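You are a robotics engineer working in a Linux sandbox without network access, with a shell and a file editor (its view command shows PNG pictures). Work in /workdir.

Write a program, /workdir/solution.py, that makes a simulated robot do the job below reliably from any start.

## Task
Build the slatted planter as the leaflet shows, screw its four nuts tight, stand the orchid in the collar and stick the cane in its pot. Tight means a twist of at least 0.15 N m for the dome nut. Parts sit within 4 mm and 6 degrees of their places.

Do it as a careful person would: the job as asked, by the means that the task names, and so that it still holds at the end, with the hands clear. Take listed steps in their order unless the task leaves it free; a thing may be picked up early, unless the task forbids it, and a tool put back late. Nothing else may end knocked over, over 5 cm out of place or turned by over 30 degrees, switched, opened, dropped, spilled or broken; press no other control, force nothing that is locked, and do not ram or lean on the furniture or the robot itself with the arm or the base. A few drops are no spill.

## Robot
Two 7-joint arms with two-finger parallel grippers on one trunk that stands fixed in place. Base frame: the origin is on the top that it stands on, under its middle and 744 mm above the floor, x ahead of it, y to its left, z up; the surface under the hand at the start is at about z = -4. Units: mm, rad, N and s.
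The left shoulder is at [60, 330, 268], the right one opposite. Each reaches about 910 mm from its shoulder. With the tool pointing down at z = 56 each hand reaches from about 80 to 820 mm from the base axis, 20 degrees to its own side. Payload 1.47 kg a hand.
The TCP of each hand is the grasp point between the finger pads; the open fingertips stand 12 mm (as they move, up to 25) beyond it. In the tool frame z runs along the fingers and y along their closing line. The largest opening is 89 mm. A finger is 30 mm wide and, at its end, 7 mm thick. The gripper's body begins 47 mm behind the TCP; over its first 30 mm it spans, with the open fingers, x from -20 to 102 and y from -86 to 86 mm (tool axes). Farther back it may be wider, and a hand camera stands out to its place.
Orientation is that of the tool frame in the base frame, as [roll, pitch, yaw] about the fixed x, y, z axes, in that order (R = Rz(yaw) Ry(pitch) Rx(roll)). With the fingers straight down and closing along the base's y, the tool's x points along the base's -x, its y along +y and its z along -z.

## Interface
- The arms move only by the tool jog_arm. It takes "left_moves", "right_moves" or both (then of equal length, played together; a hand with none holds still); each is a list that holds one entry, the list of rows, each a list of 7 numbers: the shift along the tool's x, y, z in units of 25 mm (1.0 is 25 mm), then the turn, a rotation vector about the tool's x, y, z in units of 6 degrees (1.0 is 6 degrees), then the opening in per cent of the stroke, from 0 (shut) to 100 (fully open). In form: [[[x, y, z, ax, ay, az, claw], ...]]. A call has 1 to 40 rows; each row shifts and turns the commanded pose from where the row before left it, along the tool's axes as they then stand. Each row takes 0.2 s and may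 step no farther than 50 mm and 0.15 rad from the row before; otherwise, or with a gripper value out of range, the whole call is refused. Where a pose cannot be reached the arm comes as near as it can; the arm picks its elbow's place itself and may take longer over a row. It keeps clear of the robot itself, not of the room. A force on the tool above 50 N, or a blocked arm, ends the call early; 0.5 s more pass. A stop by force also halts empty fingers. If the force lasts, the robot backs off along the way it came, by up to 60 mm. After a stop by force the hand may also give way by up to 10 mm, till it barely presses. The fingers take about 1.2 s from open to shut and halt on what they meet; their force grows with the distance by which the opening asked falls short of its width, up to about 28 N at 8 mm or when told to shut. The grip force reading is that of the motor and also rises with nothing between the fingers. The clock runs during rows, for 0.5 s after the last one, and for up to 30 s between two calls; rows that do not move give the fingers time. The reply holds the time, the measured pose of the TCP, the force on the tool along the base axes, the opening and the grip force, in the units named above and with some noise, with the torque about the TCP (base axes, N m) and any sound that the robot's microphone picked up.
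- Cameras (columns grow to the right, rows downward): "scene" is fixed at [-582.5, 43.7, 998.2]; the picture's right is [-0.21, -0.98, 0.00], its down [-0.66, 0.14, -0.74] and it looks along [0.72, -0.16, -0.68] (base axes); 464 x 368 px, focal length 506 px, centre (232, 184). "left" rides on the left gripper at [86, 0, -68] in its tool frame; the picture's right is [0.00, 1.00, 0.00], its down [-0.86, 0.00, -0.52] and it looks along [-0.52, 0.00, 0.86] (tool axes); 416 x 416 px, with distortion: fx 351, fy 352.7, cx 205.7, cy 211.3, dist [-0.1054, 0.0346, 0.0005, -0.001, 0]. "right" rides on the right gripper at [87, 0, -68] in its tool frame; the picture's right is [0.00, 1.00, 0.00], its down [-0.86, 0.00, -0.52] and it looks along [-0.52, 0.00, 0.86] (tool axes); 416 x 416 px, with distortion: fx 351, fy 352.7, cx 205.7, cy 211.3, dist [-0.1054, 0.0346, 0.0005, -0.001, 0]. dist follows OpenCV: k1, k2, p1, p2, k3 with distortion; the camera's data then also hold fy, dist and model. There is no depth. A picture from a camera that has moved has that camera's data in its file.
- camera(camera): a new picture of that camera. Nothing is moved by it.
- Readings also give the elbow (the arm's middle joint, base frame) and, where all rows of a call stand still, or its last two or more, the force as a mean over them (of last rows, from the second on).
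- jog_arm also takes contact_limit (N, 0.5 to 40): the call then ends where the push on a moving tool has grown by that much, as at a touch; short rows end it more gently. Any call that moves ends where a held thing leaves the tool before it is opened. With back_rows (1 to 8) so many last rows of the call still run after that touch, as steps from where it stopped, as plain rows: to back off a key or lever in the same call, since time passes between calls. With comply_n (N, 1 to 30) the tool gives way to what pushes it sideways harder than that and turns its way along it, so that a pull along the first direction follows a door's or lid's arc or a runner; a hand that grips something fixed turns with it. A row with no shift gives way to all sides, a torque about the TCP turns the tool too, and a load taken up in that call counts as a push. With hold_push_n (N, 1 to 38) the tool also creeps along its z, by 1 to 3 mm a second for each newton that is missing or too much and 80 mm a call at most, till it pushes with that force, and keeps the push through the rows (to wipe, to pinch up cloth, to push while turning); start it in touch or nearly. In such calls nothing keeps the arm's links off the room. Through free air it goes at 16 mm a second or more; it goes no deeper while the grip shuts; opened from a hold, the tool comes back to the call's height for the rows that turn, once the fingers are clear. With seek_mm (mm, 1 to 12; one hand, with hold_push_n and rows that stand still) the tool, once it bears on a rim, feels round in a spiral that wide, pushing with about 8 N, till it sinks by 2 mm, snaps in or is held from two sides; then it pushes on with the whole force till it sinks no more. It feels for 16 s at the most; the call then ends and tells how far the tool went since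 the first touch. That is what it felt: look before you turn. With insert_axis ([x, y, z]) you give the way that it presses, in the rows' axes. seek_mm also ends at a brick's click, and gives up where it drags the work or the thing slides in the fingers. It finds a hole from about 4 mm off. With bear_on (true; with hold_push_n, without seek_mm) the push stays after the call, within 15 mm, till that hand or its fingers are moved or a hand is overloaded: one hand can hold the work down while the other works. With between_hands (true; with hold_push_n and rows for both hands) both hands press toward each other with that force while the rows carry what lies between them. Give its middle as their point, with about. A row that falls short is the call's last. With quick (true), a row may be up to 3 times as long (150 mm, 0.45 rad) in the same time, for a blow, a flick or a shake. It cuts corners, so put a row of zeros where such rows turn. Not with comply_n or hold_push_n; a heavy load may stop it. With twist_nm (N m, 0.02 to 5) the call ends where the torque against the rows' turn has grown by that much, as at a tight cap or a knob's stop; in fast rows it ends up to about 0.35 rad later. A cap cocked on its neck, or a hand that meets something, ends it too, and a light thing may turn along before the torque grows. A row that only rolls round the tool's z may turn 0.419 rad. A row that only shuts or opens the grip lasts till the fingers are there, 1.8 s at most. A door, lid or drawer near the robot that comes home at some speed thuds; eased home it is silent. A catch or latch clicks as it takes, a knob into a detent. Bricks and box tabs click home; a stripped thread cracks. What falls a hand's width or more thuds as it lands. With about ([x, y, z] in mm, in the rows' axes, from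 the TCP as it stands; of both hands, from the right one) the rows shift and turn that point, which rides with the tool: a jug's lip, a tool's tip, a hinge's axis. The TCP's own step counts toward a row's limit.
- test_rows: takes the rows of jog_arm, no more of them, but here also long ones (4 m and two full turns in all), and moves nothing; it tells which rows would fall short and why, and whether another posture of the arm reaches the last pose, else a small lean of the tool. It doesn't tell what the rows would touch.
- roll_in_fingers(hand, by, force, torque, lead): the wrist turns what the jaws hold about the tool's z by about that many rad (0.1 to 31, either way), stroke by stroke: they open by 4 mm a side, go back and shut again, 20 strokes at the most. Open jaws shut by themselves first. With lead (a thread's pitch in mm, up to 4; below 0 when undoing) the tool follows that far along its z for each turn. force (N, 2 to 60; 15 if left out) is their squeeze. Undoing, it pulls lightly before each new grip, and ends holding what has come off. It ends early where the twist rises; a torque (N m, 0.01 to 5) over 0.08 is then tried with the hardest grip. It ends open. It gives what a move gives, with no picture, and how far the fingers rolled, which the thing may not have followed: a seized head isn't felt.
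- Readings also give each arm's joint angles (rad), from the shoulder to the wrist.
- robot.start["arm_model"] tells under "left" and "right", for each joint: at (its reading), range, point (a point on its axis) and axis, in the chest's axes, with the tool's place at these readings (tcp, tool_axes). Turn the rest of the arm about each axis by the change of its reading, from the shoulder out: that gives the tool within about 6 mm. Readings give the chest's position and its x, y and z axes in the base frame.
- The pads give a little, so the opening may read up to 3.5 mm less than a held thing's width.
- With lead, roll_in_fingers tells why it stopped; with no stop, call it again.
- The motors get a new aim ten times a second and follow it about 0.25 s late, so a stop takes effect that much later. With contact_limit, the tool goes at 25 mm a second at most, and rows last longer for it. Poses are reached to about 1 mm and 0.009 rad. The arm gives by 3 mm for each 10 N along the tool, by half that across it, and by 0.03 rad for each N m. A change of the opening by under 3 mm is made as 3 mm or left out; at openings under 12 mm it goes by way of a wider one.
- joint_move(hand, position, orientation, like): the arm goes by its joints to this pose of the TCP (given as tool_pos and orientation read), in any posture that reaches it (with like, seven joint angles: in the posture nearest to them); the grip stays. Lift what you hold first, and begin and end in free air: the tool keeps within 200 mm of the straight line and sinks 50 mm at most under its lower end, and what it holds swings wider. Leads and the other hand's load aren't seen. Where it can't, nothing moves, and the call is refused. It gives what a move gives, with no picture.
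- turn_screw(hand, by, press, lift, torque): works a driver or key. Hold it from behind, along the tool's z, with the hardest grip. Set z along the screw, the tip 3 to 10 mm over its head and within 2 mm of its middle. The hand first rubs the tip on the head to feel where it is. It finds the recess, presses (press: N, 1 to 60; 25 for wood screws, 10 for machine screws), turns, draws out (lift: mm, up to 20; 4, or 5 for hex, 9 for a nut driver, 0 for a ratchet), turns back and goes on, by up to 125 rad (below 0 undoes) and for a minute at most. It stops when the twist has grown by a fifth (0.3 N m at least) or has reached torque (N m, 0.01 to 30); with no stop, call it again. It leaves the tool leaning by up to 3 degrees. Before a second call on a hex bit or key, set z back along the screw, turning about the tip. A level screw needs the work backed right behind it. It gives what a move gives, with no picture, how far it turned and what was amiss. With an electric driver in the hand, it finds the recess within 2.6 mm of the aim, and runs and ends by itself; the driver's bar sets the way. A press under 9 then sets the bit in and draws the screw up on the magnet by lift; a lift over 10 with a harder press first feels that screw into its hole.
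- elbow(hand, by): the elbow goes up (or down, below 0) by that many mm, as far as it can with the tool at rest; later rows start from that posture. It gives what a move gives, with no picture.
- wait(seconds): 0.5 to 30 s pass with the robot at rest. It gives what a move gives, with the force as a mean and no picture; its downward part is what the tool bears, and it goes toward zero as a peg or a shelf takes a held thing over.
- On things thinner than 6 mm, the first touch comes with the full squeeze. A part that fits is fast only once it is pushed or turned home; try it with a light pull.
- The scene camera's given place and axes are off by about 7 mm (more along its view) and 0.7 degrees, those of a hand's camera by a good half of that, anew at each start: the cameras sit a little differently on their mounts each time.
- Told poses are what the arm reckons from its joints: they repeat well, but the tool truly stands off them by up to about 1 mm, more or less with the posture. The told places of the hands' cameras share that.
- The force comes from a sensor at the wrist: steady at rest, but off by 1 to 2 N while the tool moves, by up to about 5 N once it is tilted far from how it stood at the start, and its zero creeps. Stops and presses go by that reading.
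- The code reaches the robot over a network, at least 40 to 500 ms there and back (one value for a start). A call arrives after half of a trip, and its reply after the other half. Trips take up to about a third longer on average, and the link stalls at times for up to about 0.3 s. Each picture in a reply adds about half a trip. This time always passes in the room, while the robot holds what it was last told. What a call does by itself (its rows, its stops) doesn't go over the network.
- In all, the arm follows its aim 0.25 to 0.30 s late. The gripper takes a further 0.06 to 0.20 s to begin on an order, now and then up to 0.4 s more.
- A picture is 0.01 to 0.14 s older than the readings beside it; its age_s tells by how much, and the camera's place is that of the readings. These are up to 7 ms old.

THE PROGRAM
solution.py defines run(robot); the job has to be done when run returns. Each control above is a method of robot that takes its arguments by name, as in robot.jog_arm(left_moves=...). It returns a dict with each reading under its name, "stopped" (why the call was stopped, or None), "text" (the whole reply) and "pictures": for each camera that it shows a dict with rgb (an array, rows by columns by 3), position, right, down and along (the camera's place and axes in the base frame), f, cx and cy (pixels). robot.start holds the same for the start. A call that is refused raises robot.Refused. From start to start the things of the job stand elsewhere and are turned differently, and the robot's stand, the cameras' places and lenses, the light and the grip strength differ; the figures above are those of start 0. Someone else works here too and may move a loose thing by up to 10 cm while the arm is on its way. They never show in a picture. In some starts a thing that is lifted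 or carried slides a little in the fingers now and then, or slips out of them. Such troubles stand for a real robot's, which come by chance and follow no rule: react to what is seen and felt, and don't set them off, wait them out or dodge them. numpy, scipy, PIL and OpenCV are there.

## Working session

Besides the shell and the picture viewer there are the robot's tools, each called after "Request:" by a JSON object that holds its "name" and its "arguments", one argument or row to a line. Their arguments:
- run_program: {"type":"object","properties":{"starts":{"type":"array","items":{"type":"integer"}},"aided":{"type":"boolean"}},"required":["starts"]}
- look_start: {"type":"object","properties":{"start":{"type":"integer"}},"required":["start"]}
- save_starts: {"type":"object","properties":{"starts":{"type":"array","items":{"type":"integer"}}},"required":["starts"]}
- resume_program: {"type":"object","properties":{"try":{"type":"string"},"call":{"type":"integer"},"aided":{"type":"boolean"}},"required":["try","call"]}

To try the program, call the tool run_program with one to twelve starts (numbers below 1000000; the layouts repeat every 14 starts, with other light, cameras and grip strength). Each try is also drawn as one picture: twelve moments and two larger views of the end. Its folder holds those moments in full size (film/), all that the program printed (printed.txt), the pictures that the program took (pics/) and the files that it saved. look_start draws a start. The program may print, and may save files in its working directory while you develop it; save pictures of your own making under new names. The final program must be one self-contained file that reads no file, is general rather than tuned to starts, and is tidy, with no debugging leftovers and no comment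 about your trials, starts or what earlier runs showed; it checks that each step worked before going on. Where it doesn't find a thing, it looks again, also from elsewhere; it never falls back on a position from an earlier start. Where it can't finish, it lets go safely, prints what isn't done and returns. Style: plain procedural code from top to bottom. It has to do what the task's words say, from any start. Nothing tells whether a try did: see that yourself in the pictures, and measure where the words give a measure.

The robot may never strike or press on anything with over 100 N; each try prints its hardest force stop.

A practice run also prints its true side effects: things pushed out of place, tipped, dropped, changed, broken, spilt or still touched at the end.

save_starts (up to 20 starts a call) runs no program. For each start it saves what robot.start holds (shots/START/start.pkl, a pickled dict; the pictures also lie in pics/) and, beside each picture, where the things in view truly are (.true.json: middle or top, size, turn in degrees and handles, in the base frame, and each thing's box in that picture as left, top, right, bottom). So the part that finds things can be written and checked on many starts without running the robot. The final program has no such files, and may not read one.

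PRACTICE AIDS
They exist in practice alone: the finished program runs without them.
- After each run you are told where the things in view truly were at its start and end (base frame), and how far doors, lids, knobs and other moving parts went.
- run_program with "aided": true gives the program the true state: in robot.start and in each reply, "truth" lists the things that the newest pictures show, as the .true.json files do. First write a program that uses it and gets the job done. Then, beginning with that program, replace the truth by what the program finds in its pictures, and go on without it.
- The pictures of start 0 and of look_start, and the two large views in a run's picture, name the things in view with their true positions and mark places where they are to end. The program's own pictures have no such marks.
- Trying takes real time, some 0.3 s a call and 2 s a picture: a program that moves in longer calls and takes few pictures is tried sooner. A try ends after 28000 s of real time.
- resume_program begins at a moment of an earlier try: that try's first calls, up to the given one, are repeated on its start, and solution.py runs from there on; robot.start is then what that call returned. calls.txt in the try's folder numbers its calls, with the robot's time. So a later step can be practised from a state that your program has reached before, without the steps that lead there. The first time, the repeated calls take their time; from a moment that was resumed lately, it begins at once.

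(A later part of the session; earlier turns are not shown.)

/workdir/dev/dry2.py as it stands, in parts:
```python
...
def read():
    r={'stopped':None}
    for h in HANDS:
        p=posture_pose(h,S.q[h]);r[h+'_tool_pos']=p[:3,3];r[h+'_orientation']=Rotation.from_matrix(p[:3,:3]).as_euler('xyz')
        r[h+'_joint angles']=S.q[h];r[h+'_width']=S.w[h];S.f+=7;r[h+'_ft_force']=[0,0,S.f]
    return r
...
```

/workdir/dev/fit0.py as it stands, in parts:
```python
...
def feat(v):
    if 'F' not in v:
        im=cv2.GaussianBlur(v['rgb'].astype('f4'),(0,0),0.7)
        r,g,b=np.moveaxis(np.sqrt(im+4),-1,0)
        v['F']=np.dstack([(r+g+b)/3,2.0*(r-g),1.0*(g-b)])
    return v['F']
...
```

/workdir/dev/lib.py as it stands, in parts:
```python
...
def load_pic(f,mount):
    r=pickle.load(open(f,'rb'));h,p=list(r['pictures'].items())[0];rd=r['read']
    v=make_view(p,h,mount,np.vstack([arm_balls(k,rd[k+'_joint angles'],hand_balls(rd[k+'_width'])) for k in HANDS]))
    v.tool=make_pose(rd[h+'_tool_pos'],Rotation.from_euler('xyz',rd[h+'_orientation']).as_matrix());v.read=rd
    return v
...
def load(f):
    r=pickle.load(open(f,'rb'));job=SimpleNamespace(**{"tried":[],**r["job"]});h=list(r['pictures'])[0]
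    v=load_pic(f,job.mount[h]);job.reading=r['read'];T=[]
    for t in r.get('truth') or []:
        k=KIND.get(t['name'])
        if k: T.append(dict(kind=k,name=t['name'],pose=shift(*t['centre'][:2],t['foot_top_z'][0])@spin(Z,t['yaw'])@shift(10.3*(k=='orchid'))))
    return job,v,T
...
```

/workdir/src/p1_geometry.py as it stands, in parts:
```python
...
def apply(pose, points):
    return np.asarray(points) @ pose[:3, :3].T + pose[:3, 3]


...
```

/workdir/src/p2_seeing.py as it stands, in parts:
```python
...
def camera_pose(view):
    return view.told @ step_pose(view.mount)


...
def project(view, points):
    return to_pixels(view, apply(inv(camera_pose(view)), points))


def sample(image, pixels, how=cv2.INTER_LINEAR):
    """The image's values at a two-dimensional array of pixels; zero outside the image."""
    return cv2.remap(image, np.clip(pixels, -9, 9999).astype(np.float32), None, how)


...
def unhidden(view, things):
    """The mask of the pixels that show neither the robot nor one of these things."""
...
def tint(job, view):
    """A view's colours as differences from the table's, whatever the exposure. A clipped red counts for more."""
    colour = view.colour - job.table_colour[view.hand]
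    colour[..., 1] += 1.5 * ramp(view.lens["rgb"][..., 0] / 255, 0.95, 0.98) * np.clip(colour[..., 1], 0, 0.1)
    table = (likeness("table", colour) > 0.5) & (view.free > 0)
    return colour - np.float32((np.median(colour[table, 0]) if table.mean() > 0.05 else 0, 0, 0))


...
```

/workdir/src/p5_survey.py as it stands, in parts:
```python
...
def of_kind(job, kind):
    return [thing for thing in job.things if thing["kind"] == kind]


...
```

```bash
cd /workdir; cat dev/lib.py; cat dev/t88.py; grep -n "pale" src/*.py
```

```text
import sys,glob,pickle,time
for _f in sorted(glob.glob('/workdir/src/p*.py')): exec(compile(open(_f).read(),_f,'exec'))
np.set_printoptions(precision=2,suppress=True,linewidth=220)
KIND={'planter frame':'frame','dark slat':'slat','pale slat':'slat','dome nut':'nut','potted orchid':'orchid','orchid cane':'holder'}
def load_survey(s,n=12):
    d=pickle.load(open(glob.glob(f'/workdir/runs/00[56]_start{s}/survey.pkl')[0],'rb'))
    job=SimpleNamespace(table=-4.,mount={h:np.zeros(6) for h in HANDS},table_colour={})
    views=[]
    for v in d['views']:
        if v['cam']=='scene': continue
        balls=np.vstack([arm_balls(h,v['q'][h],hand_balls(88.8)) for h in HANDS])
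        views.append(make_view(v,v['cam'],job.mount[v['cam']],balls))
    views=views[:n]
    g=make_grid((300,0),150,6)*[1,2.2];P=np.dstack([g,0*g[...,0]-4])
    for h in HANDS:
        c=[sample(v.colour,project(v,P))[sample(v.free,project(v,P))>0] for v in views if v.hand==h]
        if c: job.table_colour[h]=np.median(np.vstack(c),0)
    T=[]
    for t in d['truth']:
        k=KIND.get(t['name'])
        if k:
            p=shift(*t['centre'][:2],t['foot_top_z'][0])@spin(Z,t['yaw'])
            if k=='orchid': p=p@shift(10.3)
            T.append(dict(kind=k,pose=p,name=t['name']))
    return job,views,T
def draw(view,things,scale=1,mask=True):
    im=view.lens['rgb'].copy()
    if mask: im[view.free==0]=im[view.free==0]//2+np.array([0,0,100],np.uint8)
    im=cv2.resize(im,None,fx=scale,fy=scale,interpolation=cv2.INTER_CUBIC)
    for t in things:
        for pts in apply(inv(camera_pose(view))@t['pose'],corners(SOLIDS[t['kind']])):
            if pts[:,2].min()>10:
                u=np.clip((to_pixels(view,pts)+.5)*scale-.5,-1e4,1e4)
                cv2.polylines(im,[cv2.convexHull(u.round().astype(np.int32))],True,(255,0,255),1)
    return im[::-1,::-1,::-1]
def mosaic(ims,cols,out='/workdir/dev/v.png'):
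    ims=list(ims)
    while len(ims)%cols: ims.append(np.zeros_like(ims[0]))
    cv2.imwrite(out,np.vstack([np.hstack(ims[i:i+cols]) for i in range(0,len(ims),cols)]))
def load_pic(f,mount):
    r=pickle.load(open(f,'rb'));h,p=list(r['pictures'].items())[0];rd=r['read']
    v=make_view(p,h,mount,np.vstack([arm_balls(k,rd[k+'_joint angles'],hand_balls(rd[k+'_width'])) for k in HANDS]))
    v.tool=make_pose(rd[h+'_tool_pos'],Rotation.from_euler('xyz',rd[h+'_orientation']).as_matrix());v.read=rd
    return v
def draw_fit(view,thing,others=(),size=500,zoom=True):
    m=match_edges(view,thing,others,2);u=project(view,apply(thing['pose'],m.points))
    lo=np.clip(u.min(0)-15,0,415);sz=(u.max(0)-lo).max()+15
    if not zoom: lo,sz=np.zeros(2),416
    z=size/sz
    im=cv2.warpAffine(view.lens['rgb'],np.array([[z,0,-lo[0]*z],[0,z,-lo[1]*z]]),(size,size),flags=cv2.INTER_CUBIC)
    for a,b,k in zip(u,m.pixels,m.weights):
        A=tuple(((a-lo)*z).round().astype(int));B=tuple(((b-lo)*z).round().astype(int))
        cv2.line(im,A,B,(255,0,0));cv2.circle(im,A,1,(0,255,255) if k>.5 else (255,0,255),-1)
    return im[::-1,::-1,::-1]
def sb(a,b):
    s=step_between(a,b);return np.r_[s[:3],np.degrees(s[3:])]
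def load(f):
    r=pickle.load(open(f,'rb'));job=SimpleNamespace(**{"tried":[],**r["job"]});h=list(r['pictures'])[0]
    v=load_pic(f,job.mount[h]);job.reading=r['read'];T=[]
    for t in r.get('truth') or []:
        k=KIND.get(t['name'])
        if k: T.append(dict(kind=k,name=t['name'],pose=shift(*t['centre'][:2],t['foot_top_z'][0])@spin(Z,t['yaw'])@shift(10.3*(k=='orchid'))))
    return job,v,T
def load_sweep(run,n=12):
    if run.isdigit(): 
        job,views,T=load_survey(int(run));job.things=[];job.built=[];return job,views,T
    fs=sorted(glob.glob(f'/workdir/runs/{run}/v*.pkl'))
    st=pickle.load(open(f'/workdir/runs/{run}/state01.pkl','rb'))[0]
    job=SimpleNamespace(table=-4.,mount={h:np.zeros(6) for h in HANDS},table_colour=st['table_colour'],things=[],built=[])
    views=[load_pic(f,np.zeros(6)) for f in fs[:n]]
    return job,views,st['things']
exec(open('/workdir/dev/lib.py').read())
run='030_start84'
st,n=pickle.load(open(f'runs/{run}/state01.pkl','rb'));job=SimpleNamespace(**st)
slat=[t for t in of_kind(job,'slat') if t['pose'][1,3]<-440][0];ims=[]
for f in sorted(glob.glob(f'runs/{run}/v*.pkl')):
    if int(f[-8:-4])>n: break
    h=list(pickle.load(open(f,'rb'))['pictures'])[0];v=load_pic(f,np.zeros(6))
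    top=apply(slat['pose'],np.linspace((-45,0,14),(45,0,14),19)[None]);u=project(v,top);fr=sample(v.free,u)
    if fr.mean()>.2:
        c=sample(tint(job,v).astype(np.float32),u);print(f[-9:],h,fr.mean(),np.median(c[0],0),[likeness(s,c).mean().round(2) for s in('pale','dark')]);ims.append(draw(v,[slat]))
mosaic(ims[:6],3)
src/p2_seeing.py:74:    pale = wood * ramp(light - red, -0.85, -0.55)
src/p2_seeing.py:84:    return {"table": table, "wood": wood, "pale": pale, "dark": wood - pale,
src/p2_seeing.py:133:        cue("wood", 0.5, 2, 30, 30), cue("pale", 0.5, 33, 22, 22), cue("table", 0.7, 0, 30, 30, border=(5, 13))]),
src/p2_seeing.py:155:    tops = [cue("pale", 0.45 if layers else 0.9, DECK_TOP, 74, 9, middles=[(0, y) for y in range(-56, 57, 28)])]
src/p2_seeing.py:158:        tops.append(cue("pale", 0.45, height, 74, 9, middles=[(0, -56), (0, 56)]) if layer % 2 else
src/p5_survey.py:66:def is_pale(job, views, slat):
src/p5_survey.py:69:    pale, dark = (level_map(job, views, masks, stuff, top, SLAT_HEIGHT).mean() for stuff in ("pale", "dark"))
src/p5_survey.py:70:    return bool(pale > dark)
src/p5_survey.py:102:        thing["pale"] = is_pale(job, views, thing)
src/p6_handling.py:311:def fetch(job, kind, places, rise, pale=None, hand_costs=None):
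src/p6_handling.py:320:        wanted = [thing for thing in of_kind(job, kind) if thing.get("pale") == pale]
src/p7_job.py:133:    fetch(job, "slat", places, mouth + WAY_IN["slat"][0], pale=layer % 2 == 1)
```

```bash
cd /workdir; sed -n 1,125p src/p2_seeing.py; sed -n 175,304p src/p5_survey.py
```

```text
# ---------------------------------------------------------------- pictures

def make_view(picture, hand, mount, robot_balls):
    """A picture prepared for measuring. The mount corrects the told place of the camera."""
    smooth = cv2.GaussianBlur(picture["rgb"].astype(np.float32), (0, 0), 0.7) + 4
    red, green, blue = np.moveaxis(np.log(smooth), -1, 0)
    r, g, b = np.moveaxis(smooth, -1, 0) / np.sqrt(4 * cv2.GaussianBlur(smooth.mean(2), (0, 0), 12))
    axes = Rotation.from_matrix(np.column_stack([picture["right"], picture["down"], picture["along"]]))
    view = SimpleNamespace(hand=hand, lens=picture, mount=mount, told=make_pose(picture["position"], axes.as_matrix()),
                           colour=np.dstack([green, red - green, green - blue]),
                           contrast=np.dstack([(r + g + b) / 3, 2 * (r - g), g - b]),
                           free=np.ones(green.shape, np.uint8))
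    balls = moved(inv(camera_pose(view)), robot_balls)
    balls = balls[(balls[:, Z] > balls[:, 3] + 5) & (norm(balls[:, :2], axis=1) < balls[:, Z] + balls[:, 3])]
    angles = np.arange(0, 2 * np.pi, 0.5)
    circle = np.column_stack([np.cos(angles), np.sin(angles), 0 * angles])
    for ball in balls:
        blank(view.free, to_pixels(view, ball[:3] + circle * (1.15 * ball[3] + 1.5)))
    return view


def camera_pose(view):
    return view.told @ step_pose(view.mount)


def to_pixels(view, points):
    """Where points, given in the camera's frame, show in the picture."""
    lens = view.lens
    k1, k2, p1, p2, _ = lens["dist"]
    depth = np.maximum(points[..., Z], 1)
    x, y = points[..., X] / depth, points[..., Y] / depth
    r2 = np.minimum(x * x + y * y, 2)
    gain = 1 + k1 * r2 + k2 * r2 * r2
    u = x * gain + 2 * p1 * x * y * (r2 < 2) + p2 * (r2 + 2 * x * x) * (r2 < 2)
    v = y * gain + 2 * p2 * x * y * (r2 < 2) + p1 * (r2 + 2 * y * y) * (r2 < 2)
    return np.stack([u * lens["f"] + lens["cx"], v * lens["fy"] + lens["cy"]], -1)


def project(view, points):
    return to_pixels(view, apply(inv(camera_pose(view)), points))


def sample(image, pixels, how=cv2.INTER_LINEAR):
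    """The image's values at a two-dimensional array of pixels; zero outside the image."""
    return cv2.remap(image, np.clip(pixels, -9, 9999).astype(np.float32), None, how)


def blank(mask, pixels):
    cv2.fillConvexPoly(mask, cv2.convexHull(np.round(np.clip(pixels, -1e4, 1e4)).astype(np.int32)), 0)


def shows(view, thing):
    """Whether the middle of a thing lies in the free part of a picture."""
    return sample(view.free, project(view, apply(thing["pose"], [[BOUNDS[thing["kind"]][0]]]))).all()


def unhidden(view, things):
    """The mask of the pixels that show neither the robot nor one of these things."""
    mask = view.free.copy()
    for thing in members(things):
        for points in apply(inv(camera_pose(view)) @ thing["pose"], corners(SOLIDS[thing["kind"]])):
            if points[:, Z].min() > 10:
                blank(mask, to_pixels(view, points))
    return mask


# ---------------------------------------------------------------- finding things by colour and shape

def likeness(stuff, colour):
    """How much an image looks like a stuff, from 0 to 1. Its colours are differences from the table's."""
    light, red, yellow = np.moveaxis(colour, -1, 0)
    table = ramp(abs(red), 0.1, 0.05) * ramp(abs(yellow), 0.18, 0.11) * ramp(light, -1.1, -0.8)
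    wood = ramp(red + 0.4 * yellow, 0.12, 0.24)
    pale = wood * ramp(light - red, -0.85, -0.55)
    if stuff in ("ink", "bare"):
        darker = cv2.morphologyEx(cv2.GaussianBlur(light, (0, 0), 2), cv2.MORPH_BLACKHAT, np.ones((61, 61)))
        return ramp(darker, 0.12, 0.3) if stuff == "ink" else ramp(darker, 0.3, 0.12)
    if stuff == "olive":
        streak = cv2.morphologyEx(yellow, cv2.MORPH_TOPHAT, np.ones((19, 19)))
        return ramp(np.minimum(streak - 0.04, yellow), 0.07, 0.17) * ramp(red, 0.25, 0.15)
    if stuff == "edge":
        blurred = cv2.GaussianBlur(colour * np.float32((0.5, 1, 1)), (0, 0), 1.5)
        return ramp(norm(cv2.morphologyEx(blurred, cv2.MORPH_GRADIENT, np.ones((5, 5))), axis=2), 0.03, 0.15)
    return {"table": table, "wood": wood, "pale": pale, "dark": wood - pale,
            "petal": (1 - table) * (1 - wood) * ramp(light, -0.9, -0.4),
            "brass": ramp(yellow + 0.3 * red, 0.12, 0.26) * ramp(yellow - 0.6 * red, -0.05, 0.05) * ramp(red, 0, 0.08),
            "leaf": ramp(red + 0.2 * light, -0.04, -0.16)}[stuff]


def tint(job, view):
    """A view's colours as differences from the table's, whatever the exposure. A clipped red counts for more."""
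    colour = view.colour - job.table_colour[view.hand]
    colour[..., 1] += 1.5 * ramp(view.lens["rgb"][..., 0] / 255, 0.95, 0.98) * np.clip(colour[..., 1], 0, 0.1)
    table = (likeness("table", colour) > 0.5) & (view.free > 0)
    return colour - np.float32((np.median(colour[table, 0]) if table.mean() > 0.05 else 0, 0, 0))


def level_map(job, views, masks, stuff, grid, height):
    """How well a stuff at this height over a grid of table points would agree with the views."""
    points = np.dstack([grid, np.broadcast_to(job.table + height, grid.shape[:2])])
    total, weights = np.full(grid.shape[:2], 0.003), np.full(grid.shape[:2], 0.01)
    for view, mask in zip(views, masks):
        local = apply(inv(camera_pose(view)), points).astype(np.float32)
        layers = np.dstack([likeness(stuff, tint(job, view)) * mask, mask])
        seen = sample(layers.astype(np.float32), to_pixels(view, local))
        weight = 500**2 / (local**2).sum(-1)
        total += weight * seen[..., 0]
        weights += weight * seen[..., 1]
    return (total / weights).astype(np.float32)


def make_grid(centre, reach, cell):
    steps = np.arange(-int(reach / cell), int(reach / cell) + 1) * cell
    return np.dstack(np.meshgrid(centre[X] + steps, centre[Y] + steps, indexing="ij"))


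def cue(stuff, weight, height, half_x, half_y, corner=0, middles=((0, 0),), border=None):
    """A stuff that should show in level patches of a thing, or in a border at some distance around them."""
    patch = np.array([block(*middle, -999, 999, half_x, half_y, corner) for middle in middles], float)
    return SimpleNamespace(stuff=stuff, weight=weight, height=height, patch=patch, border=border or (-999, 0))


# The leaflet's rows: their height and weight, and the places of their pictures and of the spaces between these.
PRINT = [(31, 0.45, (152, 24, -128), (95, 80, -35, -50, -65, -185)),
         (108, 0.4, (150, 50, -50, -150), (100, 0, -100)), (184, 0.25, (150, 50, -50, -150), (100, 0, -100))]
                share = np.mean([fit(view, trial, leeway(trial) / 12, others)[1] for view in views])
                if share > best[0]:
                    best = share, trial["pose"], tipping
    _, thing["pose"], tipping = best
    return tipping


def calibrate(job, hand):
    """Finds how the camera truly sits on a hand, and the table's height, from unlike views of the frame."""
    park(job, OTHER[hand])
    frame, matches = job.frame, []
    others = screens(job, frame)
    for view in views_from(job, hand, list(viewpoints(job, hand, apply(frame["pose"], (0, 0, 40)), 300, 7))):
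        for seen in sightings(job, [view], "frame", frame["pose"][:2, 3], 130, 3, [])[:1]:
            for spread in ((3, 3, 5, 0.5, 0.5, 1.5), (1, 1, 2, 0.5, 0.5, 0.5)):
                seen["pose"], share = fit(view, seen, spread, others)
            if seen["pose"][:3, X] @ frame["pose"][:3, X] < 0:
                seen["pose"] = seen["pose"] @ spin(Z, 180)
            if share > 0.6:
                matches.append(match_edges(view, seen, others, 2))
                frame["pose"] = seen["pose"]
    if len(matches) < 3:
        raise RuntimeError(f"the {hand} camera did not see the frame well")
    step = np.zeros(12)
    for tolerance in (20, 2, 0.5):
        step = adjust(matches, frame["pose"], np.repeat((10, 0.02, 5, 0.01), 3), tolerance, step)
    pose = frame["pose"] @ step_pose(step[:6])
    if np.median([np.median(abs(misfit(match, pose, step[6:]))) for match in matches]) > 1:
        raise RuntimeError("the views of the frame do not agree")
    job.mount[hand] += step[6:]
    job.table = pose[Z, 3]
    frame["pose"] = levelled(pose)


def colours_ahead(view):
    """The colours that a view shows on the table ahead of the robot."""
    pixels = project(view, np.dstack([make_grid((300, 0), 150, 6) * (1, 2.2), np.zeros((51, 51))]))
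    return sample(view.colour, pixels)[sample(view.free, pixels) > 0]


def survey(job):
    """Finds the room and the parts, and calibrates both hands' cameras. Each new try looks from nearer the robot."""
    job.things, views, places = [], [], dict(job.lookouts)
    for hand in HANDS:
        job.lookouts[hand] = (places[hand] + (300, -200 * MIRROR[hand])) / 2
        set_fingers(job, hand, STROKE)
        glide(job, hand, shift(z=430 - job.aim[hand][Z, 3]) @ job.aim[hand])
    for hand in sorted(HANDS, key=lambda each: abs(places[each][Y])):
        own = sweep(job, hand, np.minimum(places[hand], (470 if views else 400, np.inf)))
        colours = [colour for view in own for colour in colours_ahead(view)]
        if not colours:
            raise RuntimeError(f"the {hand} camera did not see the table")
        job.table_colour[hand] = np.median(colours, 0)
        views += own
        job.things = []
        add_sighted(job, views, ["leaflet"])
    if missing(job, "leaflet"):
        raise RuntimeError("the leaflet was not found")
    search(job, ["frame", "holder", "orchid"], views)
    if missing(job, "frame"):
        raise RuntimeError("the frame was not found")
    for hand in sorted(HANDS, key=lambda each: -norm(job.frame["pose"][:3, 3] - SHOULDER[each])):
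        calibrate(job, hand)
    job.things = [job.frame]
    search(job, STOCK, views)


def guesses(job, view, thing, others):
    """Poses, with their spreads, at which a view may show a thing: where it was, near there, and farther off."""
    spread = leeway(thing)
    if thing is job.frame:
        yield thing["pose"], spread / 4
    yield thing["pose"], spread
    for reach in () if toppled(thing) else (25, 130):
        for seen in sightings(job, [view], thing["kind"], thing["pose"][:2, 3], reach, 2.5, others)[:3]:
            if thing["kind"] == "nut":
                seen["pose"][:3, :3] = thing["pose"][:3, :3]
            yield seen["pose"] @ spin(Z, 180 * (seen["pose"][:3, X] @ thing["pose"][:3, X] < 0)), spread


def best_fit(view, thing, trials, others, enough):
    """The best fit for some trials, each a pose and a spread. They are only made till one fits well enough."""
    best = None, -1.0
    for guess, spread in trials:
        pose, share = fit(view, dict(thing, pose=guess), spread, others)
        if share > best[1] + 0.03:
            best = pose, share
        if share > enough:
            break
    return best


def locate(job, view, thing):
    """Measures a thing on the table anew, also if it has been moved. Tells whether the view shows it."""
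    kind = thing["kind"]
    if kind == "cane" and not toppled(thing):
        return any(locate_cane(job, view, thing, holder) for holder in of_kind(job, "holder"))
    if job.hold:
        view.free = cv2.erode(unhidden(view, [held_thing(job)]), np.ones((5, 5)))
    others = [other for other in screens(job, thing) if other["kind"] != "cane"]
    pose, share = best_fit(view, thing, guesses(job, view, thing, others), others, 0.9 if kind == "slat" else 0.78)
    if share < 0.6:
        return False
    thing["pose"] = levelled(pose)
    if kind == "orchid":
        turn_orchid(job, [view], thing, others, 24)
        thing["pose"] = levelled(fit(view, thing, (1, 1, 1, 0.1, 0.1, 4), others)[0])
    return True


def locate_cane(job, view, cane, holder):
    """Measures the holder, and then how the cane leans in it."""
    if not locate(job, view, holder):
        return False
    plumb = {"kind": "cane", "pose": shift(*apply(holder["pose"], (0, 0, 3)))}
    cane["pose"], share = fit(view, plumb, (0.7, 0.7, 0.5, 3, 3, 0), screens(job, cane))
    return share > 0.55


def views_round(job, hand, thing):
    """Views of a thing: from where the hand is, and then, as long as more are wanted, from other sides."""
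    yield look(job, hand)
    yield from views_from(job, hand, viewpoints(job, hand, apply(thing["pose"], BOUNDS[thing["kind"]][0]), 380, 3))


def relocate(job, hand, thing):
    if not any(locate(job, view, thing) for view in views_round(job, hand, thing)):
        raise RuntimeError(f"the {thing['kind']} is not where it was seen")
```

```bash
cd /workdir; sed -n 1,350p src/p6_handling.py
```

```text
# ---------------------------------------------------------------- taking and bringing things

def pinch(point, degrees, lean, width, spare=7, cost=0.0, fits=True, lying=np.eye(4)):
    """A way to hold a thing as it lies: the middle of the fingertips at a point, the tool turned and leaning.

    Some only serve to move the thing on the table, not to fit it.
    """
    pivot = inv(lying) @ spin(Z, degrees) @ shift(*point)
    return SimpleNamespace(pivot=pivot, grasp=pivot @ spin(Y, lean) @ DOWN @ shift(z=-fingertip(width)), width=width,
                           open=width + 2 * spare, cost=cost + abs(lean) / 25, fits=fits)


def low_pinch(offset, degrees, lean, width, **options):
    """A pinch whose lowest corner stays just over the table."""
    return pinch((offset, 0, 2.8 + 16 * np.sin(np.radians(abs(lean)))), degrees, lean, width, **options)


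PINCHES = {
    "slat": [low_pinch(offset, degrees, lean, 18, cost=abs(offset - 9) / 20, fits=offset < 30)
             for offset in (9, 22, -8, 50) for degrees in (0, 180) for lean in (0, 15, 30, 45, -15)]
    + [pinch((offset, 0, 11.5), degrees, lean, 14, 3.5, fits=False, lying=ON_EDGE)
       for offset in (0, 25) for degrees in (0, 180) for lean in (0, 15)],
    "nut": [low_pinch(offset, degrees, lean, 22, fits=not lean)
            for offset, lean, step in ((0, 0, 30), (-11, 20, 30), (-10, 40, 30), (-8, 58, 15))
            for degrees in range(0, 360, step)]
    + [pinch((offset, 0, z), degrees, lean, 22, fits=False, lying=ON_SIDE) for offset, z, degrees, lean in (
        (-4, 10.6, 0, 33), (-5, 12.5, 0, 42), (-3, 9, 0, 22), (4, 9.5, 180, -27), (4, 9, 180, -15), (3, 8, 180, 0))]
    + [pinch((-3, 0, 14), degrees, 52, 22, fits=False, lying=ON_DOME) for degrees in range(0, 360, 30)],
    "orchid": [pinch((x, 0, z), degrees, lean, 55, 6) for x, z, degrees, lean in (
        (5.8, 90, 180, -20), (6.4, 93.6, 180, -40), (-6.4, 93.6, 0, 45), (-3.5, 74, 75, 60), (-3.5, 74, -75, 60))]
    + [pinch((-4, 0, z), degrees, lean, 47, 8, fits=False)
       for degrees in range(0, 360, 10) for z, lean in ((40, 65), (57, 85))],
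    "cane": [pinch((offset, 0, 116), degrees, lean, 13.6, 8, cost=0.5 * (offset > 0) + 2 * (lean > 0))
             for degrees in range(0, 360, 30) for offset, lean in ((-7, 0), (-7, -20), (-4, -36), (7, 0), (7, 30))]
    + [pinch((offset, 0, z), degrees, lean, 13.6, 8, fits=lean > 0, lying=LYING)
       for offset, z, degrees, lean in ((51, 14.5, 0, 54), (58, 2.5, 0, 0), (-58, 2.5, 180, 0))],
}
# How far a held thing may have shifted and turned about the fingertips: as a rule, and after it has slid.
IN_HAND = {"slat": [(3, 1.2, 2, 0.3, 2, 0.7), (25, 1.2, 2, 0.3, 2, 0.7), (6, 1.2, 4, 0.3, 9, 0.7)],
           "nut": [(1, 1, 0.1, 0.1, 0.1, 0)],
           "orchid": [(2, 2, 1, 1, 1, 0), (5, 3, 3, 3, 7, 0)],
           "cane": [(1, 0.7, 1, 1.2, 0.4, 1.2)]}
BACK_OFF = 85
MIDDLE = shift(350)  # in easy reach of both arms
ASIDE = {hand: arm_thing(hand, SWUNG_OUT, np.empty((0, 4))) for hand in HANDS}


def crowding(balls, things):
    """The cost of coming near things; it is infinite where one would be touched."""
    gaps = np.array([gap(balls, [thing], 30.0) for thing in things])
    return np.inf if gaps.min() < 1 else 1.5 * np.sum(ramp(gaps, 30, 0) ** 3)


def stance(hand, pose, width, rise, things):
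    """The cost of working at a tool pose, and the postures for standing back from it and for standing over it."""
    if not any(thing["kind"] == "arm" for thing in things):
        things = [*things, ASIDE[OTHER[hand]]]
    cost, posture = best_posture(hand, pose, things)
    if cost < np.inf:
        fingers = hand_balls(width)
        way_in = np.vstack([moved(pose @ shift(z=-back), fingers) for back in (0, 15, 35, 60, BACK_OFF)])
        cost += crowding(way_in, things)
        cost += 0 if arm_gap(hand, posture[None], fingers, [])[0] > 6 else np.inf
    if cost == np.inf:
        return np.inf, None, None
    back_cost, back = best_posture(hand, pose @ shift(z=-BACK_OFF), things, posture)
    over_cost, over = best_posture(hand, shift(z=rise) @ pose, things, posture)
    return cost + 0.2 * (back_cost + over_cost), back, over


def lift_for(thing):
    return 55 if thing["kind"] == "cane" else 45


def make_hold(thing, hand, way, **more):
    """A hand's hold on a thing. The grasp is the tool's pose in the thing's frame."""
    return SimpleNamespace(thing=thing, hand=hand, way=way, grasp=way.grasp, in_place=False, **more)


def ways_to_take(job, things):
    """Each hand and pinch with which one of these things can be taken up, the cheapest first."""
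    ways = []
    for thing, hand in product(things, HANDS):
        around = obstacles(job, None if thing["kind"] == "orchid" else thing)
        for way in PINCHES[thing["kind"]]:
            if tilt(thing["pose"] @ way.pivot) > 25:
                continue
            pose = thing["pose"] @ way.grasp
            cost, back, _ = stance(hand, pose, way.open, lift_for(thing), around)
            if cost < np.inf:
                failures = sum(each == hand and alike(pose, failed) for each, failed in job.tried)
                cost += way.cost + 0.2 * (hand in job.parked) + 1.5 * failures
                ways.append(make_hold(thing, hand, way, back=back, cost=cost))
    return sorted(ways, key=lambda hold: hold.cost)


def best_place(job, hold, places, rise, judged):
    """The cost of the easiest of these places for a held thing, that place, and the posture over it.

    The stances that have been judged are kept in a dict, as many pinches of a round thing lead to the same ones.
    """
    around, stances = obstacles(job, hold.thing), []
    for place in places:
        key = hold.hand, *np.round(place @ hold.grasp, 2).ravel()
        if key not in judged:
            judged[key] = stance(hold.hand, place @ hold.grasp, hold.way.open, rise, around)
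        stances.append(judged[key])
    best = np.argmin([cost for cost, _, _ in stances])
    return stances[best][0], places[best], stances[best][2]


def overturns(hold, goal):
    """Tells whether the wrist would roll a plant that is held from the side upside down on its way to a posture."""
    return hold.thing["kind"] == "orchid" and tilt(hold.grasp @ DOWN) > 50 and abs(goal - hold.back)[6] > 4


def best_hold(job, holds, places, rise, toll=lambda hold: 0):
    """The cost and the hold that is best for both taking up and setting down at one of these places."""
    best, judged = (np.inf, None), {}
    for hold in holds:
        taking = hold.cost + toll(hold)
        if taking < best[0]:
            placing, _, over = best_place(job, hold, places, rise, judged)
            if taking + placing < best[0] and not overturns(hold, over):
                best = taking + placing, hold
    return best


def free_spots(job, thing):
    """Poses on the table where a thing can stand with room around it, those in easy reach of both arms first."""
    around = screens(job, thing)
    spots = [shift(x, y, job.table) @ spin(Z, degrees) @ (LYING if thing["kind"] == "cane" else shift())
             for x in range(200, 601, 40) for y in range(-400, 401, 40)
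             for degrees in range(0, {"slat": 180, "nut": 1}.get(thing["kind"], 360), 45)]
    room = gap(np.array([moved(spot, LOAD_BALLS[thing["kind"]]) for spot in spots]), around)
    awkward = [apart(spot, MIDDLE) - 8 * space for spot, space in zip(spots, room)]
    return [spots[index] for index in np.argsort(awkward) if room[index] > 20]


def held_thing(job):
    return dict(job.hold.thing, pose=tool_pose(job, job.hold.hand) @ inv(job.hold.grasp))


def pitch_cane(view, pivot):
    """The pose of a held cane's pivot, pitched so that the cane ends at the first edge across it.

    Where the end is expected, a faint edge will do.
    """
    pitches, tip = np.arange(-17, 15, 0.25), spin(Y, 1.2) @ pivot["parts"][0][1]
    poses = [pivot["pose"] @ spin(Y, degrees) for degrees in pitches]
    ends = [[(pose @ shift(y=aside) @ tip)[:3, 3] for pose in poses] for aside in (-1, 0, 1)]
    profile = sample(view.contrast, project(view, ends)).mean(0)
    change = np.pad(norm(profile[6:] - profile[:-6], axis=1), 3)
    peaks = change >= cv2.dilate(change, np.ones(9)).ravel()
    return next((poses[i] for i in np.flatnonzero(peaks & (change > np.where(abs(pitches) < 1.3, 0.4, 0.9)))),
                pivot["pose"])


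def measure_hold(job, view):
    """Measures how the held thing lies in the fingers. Tells whether the view shows it there."""
    hold, thing = job.hold, held_thing(job)
    pivot = {"kind": "pivot", "pose": thing["pose"] @ hold.way.pivot, "parts": [(thing["kind"], inv(hold.way.pivot))]}
    trials = [(pivot["pose"], spread) for spread in IN_HAND[thing["kind"]]]
    if thing["kind"] == "cane":
        if not hold.way.fits or gap(moved(thing["pose"], np.zeros((1, 4))), obstacles(job)) < 0:
            return False  # its tip is out of sight
        pivot["pose"] = fit(view, pivot, trials[0][1])[0]
        trials = [(pitch_cane(view, pivot), trials[0][1])]
    pose, share = best_fit(view, pivot, trials, [job.frame], 0.92)
    if share > 0.55:
        hold.grasp = hold.way.pivot @ inv(pose) @ tool_pose(job, hold.hand)
    return share > 0.55


def check_hold(job):
    """Makes sure of the held thing by touch and, unless it is hard to see, by eye. Returns the view."""
    view, kind = look(job, job.hold.hand), job.hold.thing["kind"]
    if not holds_on(job) or not (measure_hold(job, view) or kind in ("nut", "cane")):
        raise RuntimeError(f"the {kind} does not show in the fingers")
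    return view


def upward_force(job, hand):
    return job.reading[hand + "_ft_force"][Z]


def close_on(job, hold, pose):
    """Brings the open fingers to a pose and shuts them. Tells whether they hold the thing; else they draw back."""
    hand, way = hold.hand, hold.way
    set_fingers(job, hand, way.open)
    must_glide(job, hand, pose @ shift(z=-BACK_OFF if hold.thing["kind"] == "orchid" else -30))
    free = upward_force(job, hand)
    if not glide(job, hand, pose, 3, contact_limit=5) and abs(set_fingers(job, hand, 0) - way.width) < 3.5:
        job.hold, hold.hanging = hold, free
        return True
    set_fingers(job, hand, way.open)
    must_glide(job, hand, pose @ shift(z=-BACK_OFF), 15)
    return False


def take(job, hold):
    """Looks closely at a thing, takes it and lifts it. Tells False if that has to be planned anew."""
    hand, thing = hold.hand, hold.thing
    planned = thing["pose"] @ hold.grasp
    job.tried.append((hand, planned))
    park(job, OTHER[hand])
    set_fingers(job, hand, max(hold.way.open, 60))
    if not travel(job, hand, hold.back):
        return False
    relocate(job, hand, thing)
    if not alike(thing["pose"] @ hold.grasp, planned):
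        return False
    if not close_on(job, hold, thing["pose"] @ hold.grasp):
        relocate(job, hand, thing)
        return False
    hold.grasp = inv(thing["pose"]) @ tool_pose(job, hand)
    job.things = [other for other in job.things if other is not thing]
    job.cane_drawn |= thing["kind"] == "cane"
    must_glide(job, hand, shift(*lift_for(thing) * top_axis(thing["pose"])) @ job.aim[hand], 8)
    hold.hanging = upward_force(job, hand)
    check_hold(job)
    return True


def holds_on(job):
    return opening(job, job.hold.hand) > 4


def let_go(job):
    """Opens the fingers and draws the hand back. Returns which hand it was."""
    hold, job.hold = job.hold, None
    set_fingers(job, hold.hand, hold.way.open)
    must_glide(job, hold.hand, job.aim[hold.hand] @ shift(z=-BACK_OFF), 15)
    return hold.hand


def support(job):
    """The force with which the held thing rests on something; it is below zero where it pulls something along."""
    return upward_force(job, job.hold.hand) - job.hold.hanging


def bear_down(job, depth, force=3):
    """Lowers the held thing straight down, by some depth at the most, till it rests on something."""
    hand = job.hold.hand
    end = shift(z=-depth) @ job.aim[hand]
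    if depth > 10:
        glide(job, hand, shift(z=8) @ end, 4, contact_limit=force + 1)
    glide(job, hand, end, 1.2, contact_limit=force)


def draw_out(job, height):
    """Levels the held thing and lifts it by some height, bit by bit. Tells whether it came free.

    Where the frame comes along, it is set back and the fingers let the thing settle.
    """
    hold, setbacks = job.hold, 0
    measure_hold(job, look(job, hold.hand))
    while height > 0 and setbacks < 2 and holds_on(job):
        before = job.aim[hold.hand]
        glide(job, hold.hand, shift(z=12) @ levelled(held_thing(job)["pose"]) @ hold.grasp, 4)
        if support(job) > -1.2:
            height -= 12
        else:
            setbacks += 1
            glide(job, hold.hand, before, 2)
            set_fingers(job, hold.hand, hold.way.open)
            set_fingers(job, hold.hand, 0)
            measure_hold(job, look(job, hold.hand))
    return height <= 0 and holds_on(job)


def set_down(job, spots):
    """Stands the held thing at the easiest of these spots to which there is a clear way."""
    hold = job.hold
    options = [best_place(job, hold, [shift(z=4) @ spot], 41, {}) for spot in spots]
    for cost, spot, over in sorted(options, key=lambda option: option[0])[:25]:
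        if cost < np.inf and travel(job, hold.hand, over):
            bear_down(job, 48)
            hold.thing["pose"] = shift(z=-4) @ spot
            job.things.append(hold.thing)
            let_go(job)
            return
    raise RuntimeError(f"there is no room to set the {hold.thing['kind']} down")


def move_aside(job, thing, attitudes=(np.eye(4),)):
    """Moves a thing to a free spot and leaves it in one of some poses on that. Tells whether a hand could."""
    for _ in range(3):
        spots = [spot @ attitude for spot in free_spots(job, thing)[:60:3] for attitude in attitudes][:200]
        hold = best_hold(job, ways_to_take(job, [thing]), [shift(z=4) @ spot for spot in spots], 41)[1]
        if not hold:
            break
        if take(job, hold):
            set_down(job, spots)
            return True
    return False


def stand_up(job, thing):
    """Tips a thing that may have toppled, till it stands the right way up."""
    for _ in range(4):
        tipping = examine(job, thing)
        if not tipping or not move_aside(job, thing, tipping):
            return


def on_frame(job, places):
    return [job.frame["pose"] @ place for place in places]


def fetch(job, kind, places, rise, pale=None, hand_costs=None):
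    """Takes a thing of a kind in such a way that the hand can bring it to one of some places on the frame.

    Where no hand can do both, the thing is first set down somewhere from where one can.
    """
    def toll(hold):
        return (hand_costs or {}).get(hold.hand, 0) if hold.way.fits else np.inf

    for _ in range(8):
        wanted = [thing for thing in of_kind(job, kind) if thing.get("pale") == pale]
        holds = ways_to_take(job, wanted)
        if not holds:
            in_the_way = [other for other in job.things if other["kind"] in ("slat", "nut", "orchid")
                          and gap(moved(other["pose"], LOAD_BALLS[other["kind"]]), wanted) < 50]
            if any(move_aside(job, other) for other in in_the_way):
                continue
            raise RuntimeError(f"no {kind} is within reach")
        targets = on_frame(job, places)
        cost, hold = best_hold(job, holds, targets, rise, toll)
        halt = None
        if cost > 8:
            spots = free_spots(job, holds[0].thing)
            for count, spot in enumerate(spots[:45:3] + spots[45::23]):
                if count >= 15 and hold:
                    break
                first, first_hold = best_hold(job, holds, [spot], 45)
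                if first + 3 < cost:
                    onward = ways_to_take(job, [dict(first_hold.thing, pose=spot)])
                    second = best_hold(job, onward, targets, rise, toll)[0]
                    if first + second + 1 < cost:
                        cost, hold, halt = first + second + 1, first_hold, spot
        if not hold:
            raise RuntimeError(f"no hand can bring the {kind} to its place")
        if take(job, hold):
            if halt is None:
                return
            set_down(job, [halt])
    raise RuntimeError(f"the {kind} could not be fetched")
```

```bash
cd /workdir; ls runs/*/state01.pkl | wc -l; ls runs/*/state01.pkl | sed 's#runs/##;s#/state01.pkl##' | tr '\n' ' '; nproc; cat dev/debug.py; sed -n 100,150p src/p7_job.py
```

```text
74
009_start1 010_start1 011_start3 011_start8 015_start14 015_start15 015_start16 015_start17 015_start18 015_start19 015_start20 015_start21 015_start22 015_start23 015_start24 015_start25 018_start23 019_start23 020_start26 020_start27 020_start29 020_start31 020_start32 020_start35 020_start36 020_start37 020_start38 020_start39 023_start41 023_start43 023_start44 023_start45 023_start46 023_start47 023_start48 023_start49 023_start50 023_start52 025_start40 025_start41 025_start42 025_start43 025_start45 025_start46 025_start49 025_start50 026_start53 026_start54 026_start55 026_start56 026_start57 026_start58 026_start59 026_start60 026_start61 026_start62 026_start63 026_start65 028_start104 028_start118 028_start76 028_start90 030_start132 030_start76 030_start77 030_start78 030_start79 030_start80 030_start81 030_start83 030_start84 030_start86 030_start88 030_start89 2


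# ======== DEV HOOKS ========
import pickle as _pk, time as _tm, base64 as _b64, zlib as _zl
np.set_printoptions(precision=2,suppress=True,linewidth=220)
_G={'n':0,'t0':_tm.time()}
def _sb(a,b):
    s=step_between(a,b);return np.r_[s[:3],np.degrees(s[3:])]
def _ps(p): return '(%.1f %.1f %.1f h%.1f t%.1f)'%(*p[:3,3],heading(p[:3,0]),tilt(p))
class _R:
    def __init__(s,r): s.r=r;s.start=r.start;s.Refused=r.Refused
    def __getattr__(s,k):
        def f(**kw):
            try: r=getattr(s.r,k)(**kw)
            except s.r.Refused as e: print('  REFUSED',k,{a:np.round(b,2) if a!='hand' else b for a,b in kw.items() if 'moves' not in a},e);raise
            _G['n']+=1;n=_G['n']
            h=kw.get('hand') or ('left' if 'left_moves' in kw else 'right')
            if k=='camera':
                j=_G['job'];p=r['pictures'][kw['camera']]
                _pk.dump(dict(pictures=r['pictures'],truth=r.get('truth'),read={a:b for a,b in j.reading.items() if a!='pictures'},job=_state(j)),open('v%04d.pkl'%n,'wb'));print('  #%d pic'%n)
            elif h+'_tool_pos' in r:
                print('  #%d %.0fs %s %s'%(n,r['time_s'],k[:5],h[0]),np.array(r[h+'_tool_pos']),'F',r[h+'_ft_force'],'oF%.0f'%r[OTHER[h]+'_ft_force'][2],'M',r[h+'_moment'],'q7',r[h+'_joint angles'][6],'w',r[h+'_width'],r[h+'_finger_force'],'q',np.array(r[h+'_joint angles']) if k=='joint_move' else '',{a:b for a,b in kw.items() if a not in('hand','position','orientation','like') and 'moves' not in a} or '','STOP '+r['stopped'][:130] if r['stopped'] else '',{a:b for a,b in r.items() if not a.startswith(('stopped','left_','right_','chest','left joints','right joints')) and a not in('text','stopped','time_s','truth','pictures')} or '')
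            if 'truth' in r:
                _G['truth']=r['truth'];K=_G.setdefault('known',list(s.start.get('truth') or []));j=_G['job']
                for t in r['truth']:
                    c=np.array(t['centre'])
                    if j.hold and j.hold.thing['kind'] in t['name'] and h+'_tool_pos' in r and r[j.hold.hand+'_width']>4 and norm(c-r[j.hold.hand+'_tool_pos'])<(90 if 'orchid' in t['name'] else 62): continue
                    if k!='camera' and not any(u['name']==t['name'] and norm(c-u['centre'])<4 for u in K):
                        K.append(t);print('  NEWPOS',t['name'],t['centre'],t['yaw'],t['tilt'],t['size'])
            return r
        return f
def _state(j): return {k:v for k,v in vars(j).items() if k not in('robot','reading')}
def _trace(name,show):
    f=globals()[name]
    def g(*a,**k):
        t=_tm.process_time();r=f(*a,**k);m=show(r,*a,**k)
        if m: print(' ',name,m,'[%.1fs]'%(_tm.process_time()-t))
        return r
    globals()[name]=g
_trace('fit',lambda r,v,t,*a,**k:'%s %s d%s share %.2f'%(t['kind'],_ps(r[0]),_sb(t['pose'],r[0]),r[1]))
_trace('sightings',lambda r,j,v,kind,*a,**k:kind+' '+' '.join('%.2f(%d,%d,%d)'%(t['score'],*t['pose'][:2,3],heading(t['pose'][:3,0])) for t in r[:12]))
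_trace('calibrate',lambda r,j,h:'%s %s %s frame %s'%(h,j.mount[h][:3],np.degrees(j.mount[h][3:]),_ps(j.frame['pose'])))
_trace('glide',lambda r,j,h,g,*a,**k:'err %s %s'%(tool_pose(j,h)[:3,3]-g[:3,3],_sb(g,tool_pose(j,h))[3:]))
_trace('travel',lambda r,j,h,g,*a,**k:'err %s'%(tool_pose(j,h)[:3,3]-j.aim[h][:3,3]))
_trace('best_hold',lambda r,*a,**k:'%.2f %s %s pick %.2f grasp %s'%(r[0],r[1].hand,_ps(r[1].thing['pose']),r[1].cost,_ps(r[1].grasp@DOWN)) if r[1] else 'none')
_begin,_list=begin,list_steps
def begin(robot):
    j=_G['job']=_begin(_R(robot))
    if _RESUME: vars(j).update(_pk.loads(_zl.decompress(_b64.b64decode(_RESUME[0]))));_G['n']=_RESUME[2]
    if j.frame and 'parts' not in j.frame:
        j.frame['parts']=j.built;of_kind(j,'leaflet')[0]['parts']=[('sheet',spin(Y,30))]
    return j
def list_steps():
    def wrapped(i,name,step):
        def g(j,*a):
            print('STEP',i,name,'call',_G['n'],'real %.0fs'%(_tm.time()-_G['t0']))
            if i not in _G: _G[i]=1;_pk.dump((_state(j),_G['n']),open('state%02d.pkl'%i,'wb'))
            step(j,*a)
            if _G.get('truth'): print('TRUTH',[(t['name'][-6:],t['centre'],t['yaw'],t['tilt']) for t in _G['truth'] if 'slat' not in t['name']])
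            _G[i+1]=1;_pk.dump((_state(j),_G['n']),open('state%02d.pkl'%(i+1),'wb'))
        return g
    L=[(n,wrapped(i,n,s),a) for i,(n,s,a) in enumerate(_list())]
    return [x for i,x in enumerate(L) if i>=(_RESUME[1] if _RESUME else 0) and (_ONLY is None or i in _ONLY)]
_run=run
def run(robot):
    import traceback
    try: _run(robot)
    except Exception: print('CRASH',traceback.format_exc())
    print('END real %.0fs calls %d'%(_tm.time()-_G['t0'],_G['n']));print(' '*2500)
        pose, share = fit(view, expected, leeway(expected), screens(job, job.frame))
        if share > 0.55:
            job.frame["pose"] = levelled(pose)
            part = {"kind": kind, "pose": job.frame["pose"] @ place @ shift(z=height)}
            pose, share = fit(view, part, (1, 1, 1, 1, 1, 0.3), [job.frame])
            offset = step_between(part["pose"], pose)
            if share > 0.6 and norm(offset[:3]) < 3.5 and norm(offset[3:]) < 0.09:
                job.built.append((kind, place @ shift(*offset[:2] * (kind == "orchid"))))
                return
    raise RuntimeError(f"the {kind} does not show in its place")


def slat_place(layer, side):
    """The even layers are dark and lie across the deck's boards."""
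    return spin(Z, 90 * (layer % 2 == 0)) @ shift(0, side * ROD_OFFSET, DECK_TOP + layer * SLAT_HEIGHT)


def make_room(job):
    """Moves the parts away that the fingers could not get at beside the finished planter."""
    finished = dict(job.frame, parts=[("slat", slat_place(layer, side)) for layer in range(5) for side in (-1, 1)])
    for thing in of_kind(job, "slat") + of_kind(job, "nut"):
        if gap(moved(thing["pose"], LOAD_BALLS[thing["kind"]]), [finished]) < 55:
            later = SimpleNamespace(**{**vars(job), "things": [*job.things, finished]})
            if not any(hold.cost < 6 for hold in ways_to_take(later, [thing])):
                move_aside(job, thing)


def lay_slat(job, layer, side):
    """Threads a slat over two rods."""
    if layer < 3 and side < 0:
        make_room(job)
    places = [slat_place(layer, side) @ spin(Z, degrees) for degrees in (0, 180)]
    mouth = ROD_TIP - places[0][Z, 3]
    fetch(job, "slat", places, mouth + WAY_IN["slat"][0], pale=layer % 2 == 1)
    put_in(job, places, mouth)
    confirm(job, let_go(job))


def best_press(job, hand, rod, other_joints):
    """The cost, the tool's pose and the posture to start from, for pressing on the stack away from a rod."""
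    options, around = [], [*obstacles(job), arm_thing(OTHER[hand], other_joints, TURNING_HAND)]
    ring = arm_thing(OTHER[hand], other_joints, CAMERA_RING)
    x, y = rod
    spots = np.array([(-x, 0, 6), (-x, -y / 2, 6), (x, -y / 2, 6), (0, -y, 6 - SLAT_HEIGHT)]) + (0, 0, STACK_TOP)
    for spot, degrees, lean, roll in product(spots, range(-120, 121, 30), (25, 45, 65), (0, 90, 270)):
        pose = job.frame["pose"] @ shift(*spot) @ spin(Z, heading(spot[:2] - rod) + degrees) @ spin(Y, lean) @ DOWN
        pose = pose @ shift(7 if roll else 15) @ spin(Z, roll) @ shift(z=-fingertip(0))
        cost, back, over = stance(hand, pose, 0, 0, around)
        if cost < np.inf:
            room = arm_gap(hand, over[None], hand_balls(0), [ring])[0]
            cost += 2.5 * ramp(room, 14, 2) + ramp(room, 2, -30) + 0.5 * (spot[X] != -x)
```

```bash
cd /workdir; cat > dev/t89.py <<'E'
exec(open('/workdir/dev/lib.py').read())
out={}
runs=sorted(glob.glob('runs/0[123]*/state01.pkl'))[int(sys.argv[1])::2]
for sf in runs:
    run=sf.split('/')[1]
    if run[:3]<'015': continue
    st,n=pickle.load(open(sf,'rb'));job=SimpleNamespace(**st)
    slats=of_kind(job,'slat');rows=[[] for _ in slats];names=[None]*len(slats)
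    for f in sorted(glob.glob(f'runs/{run}/v*.pkl')):
        if int(f[-8:-4])>n: break
        r=pickle.load(open(f,'rb'));h=list(r['pictures'])[0];v=load_pic(f,job.mount[h])
        tn=tint(job,v).astype(np.float32)
        for i,s in enumerate(slats):
            for t in r.get('truth') or []:
                if 'slat' in t['name'] and norm(np.array(t['centre'][:2])-s['pose'][:2,3])<9: names[i]=t['name']
            top=apply(s['pose'],np.linspace((-45,0,14),(45,0,14),19)[None]);u=project(v,top);fr=sample(v.free,u)[0]>0
            if fr.mean()>.1:
                try: un=sample(unhidden(v,[o for o in job.things if o is not s and o['kind'] not in('slat','wall')]),u)[0]>0
                except Exception as e: un=fr
                d=camera_pose(v)[:3,3]-s['pose'][:3,3]
                rows[i].append(dict(h=h,n=int(f[-8:-4]),fr=fr,un=un,c=sample(tn,u)[0],d=d))
    out[run]=[dict(pale=s['pale'],name=nm,pos=s['pose'][:2,3],rows=rw) for s,nm,rw in zip(slats,names,rows)]
pickle.dump(out,open(f'dev/shade{sys.argv[1]}.pkl','wb'))
E
(time python3 dev/t89.py 0) 2>&1 | tail -5 & python3 dev/t89.py 1 2>&1 | tail -5; wait
cat > dev/t90.py <<'E'
import pickle,numpy as np
from numpy.linalg import norm
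np.set_printoptions(precision=2,suppress=True,linewidth=200)
D={**pickle.load(open('dev/shade0.pkl','rb')),**pickle.load(open('dev/shade1.pkl','rb'))}
def ramp(x,a,b): return np.clip((x-a)/(b-a),0,1)
def ev(name,feat,wt,mask='fr'):
    lo=[];hi=[];gaps=[]
    for run,S in sorted(D.items()):
        P=[];K=[]
        for s in S:
            truth=('pale' in s['name']) if s['name'] else s['pale']
            x=np.concatenate([feat(*r['c'].T) for r in s['rows']]);w=np.concatenate([r[mask]*wt(r['d']) for r in s['rows']])+1e-12
            (P if truth else K).append(np.average(x,weights=w))
        lo.append((min(P),run));hi.append((max(K),run));gaps.append((min(P)-max(K),run))
    f=lambda L:' '.join('%.2f:%s'%(a,b.replace('_start','/')) for a,b in L)
    print(name,'\n  palemin',f(sorted(lo)[:5]),'med %.2f'%np.median([a for a,b in lo]),'\n  darkmax',f(sorted(hi)[::-1][:5]),'med %.2f'%np.median([a for a,b in hi]),'\n  gap',f(sorted(gaps)[:5]))
ev('old',lambda l,r,y:ramp(r+.4*y,.12,.24)*(2*ramp(l-r,-.85,-.55)-1),lambda d:1/norm(d)**2)
for m in('fr','un'):
  for p in (0,4):
    ev(f'l-r {m} {p}',lambda l,r,y:l-r,lambda d:(d[2]/norm(d))**p/norm(d)**2,m)
    ev(f'l {m} {p}',lambda l,r,y:l,lambda d:(d[2]/norm(d))**p/norm(d)**2,m)
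E
python3 dev/t90.py
```

```text
real	1m34.904s
user	0m47.283s
sys	0m1.950sTraceback (most recent call last):
  File "/workdir/dev/t90.py", line 17, in <module>
    ev('old',lambda l,r,y:ramp(r+.4*y,.12,.24)*(2*ramp(l-r,-.85,-.55)-1),lambda d:1/norm(d)**2)
    ~~^^^^^^^^^^^^^^^^^^^^^^^^^^^^^^^^^^^^^^^^^^^^^^^^^^^^^^^^^^^^^^^^^^^^^^^^^^^^^^^^^^^^^^^^^
  File "/workdir/dev/t90.py", line 12, in ev
    x=np.concatenate([feat(*r['c'].T) for r in s['rows']]);w=np.concatenate([r[mask]*wt(r['d']) for r in s['rows']])+1e-12
ValueError: need at least one array to concatenate
```

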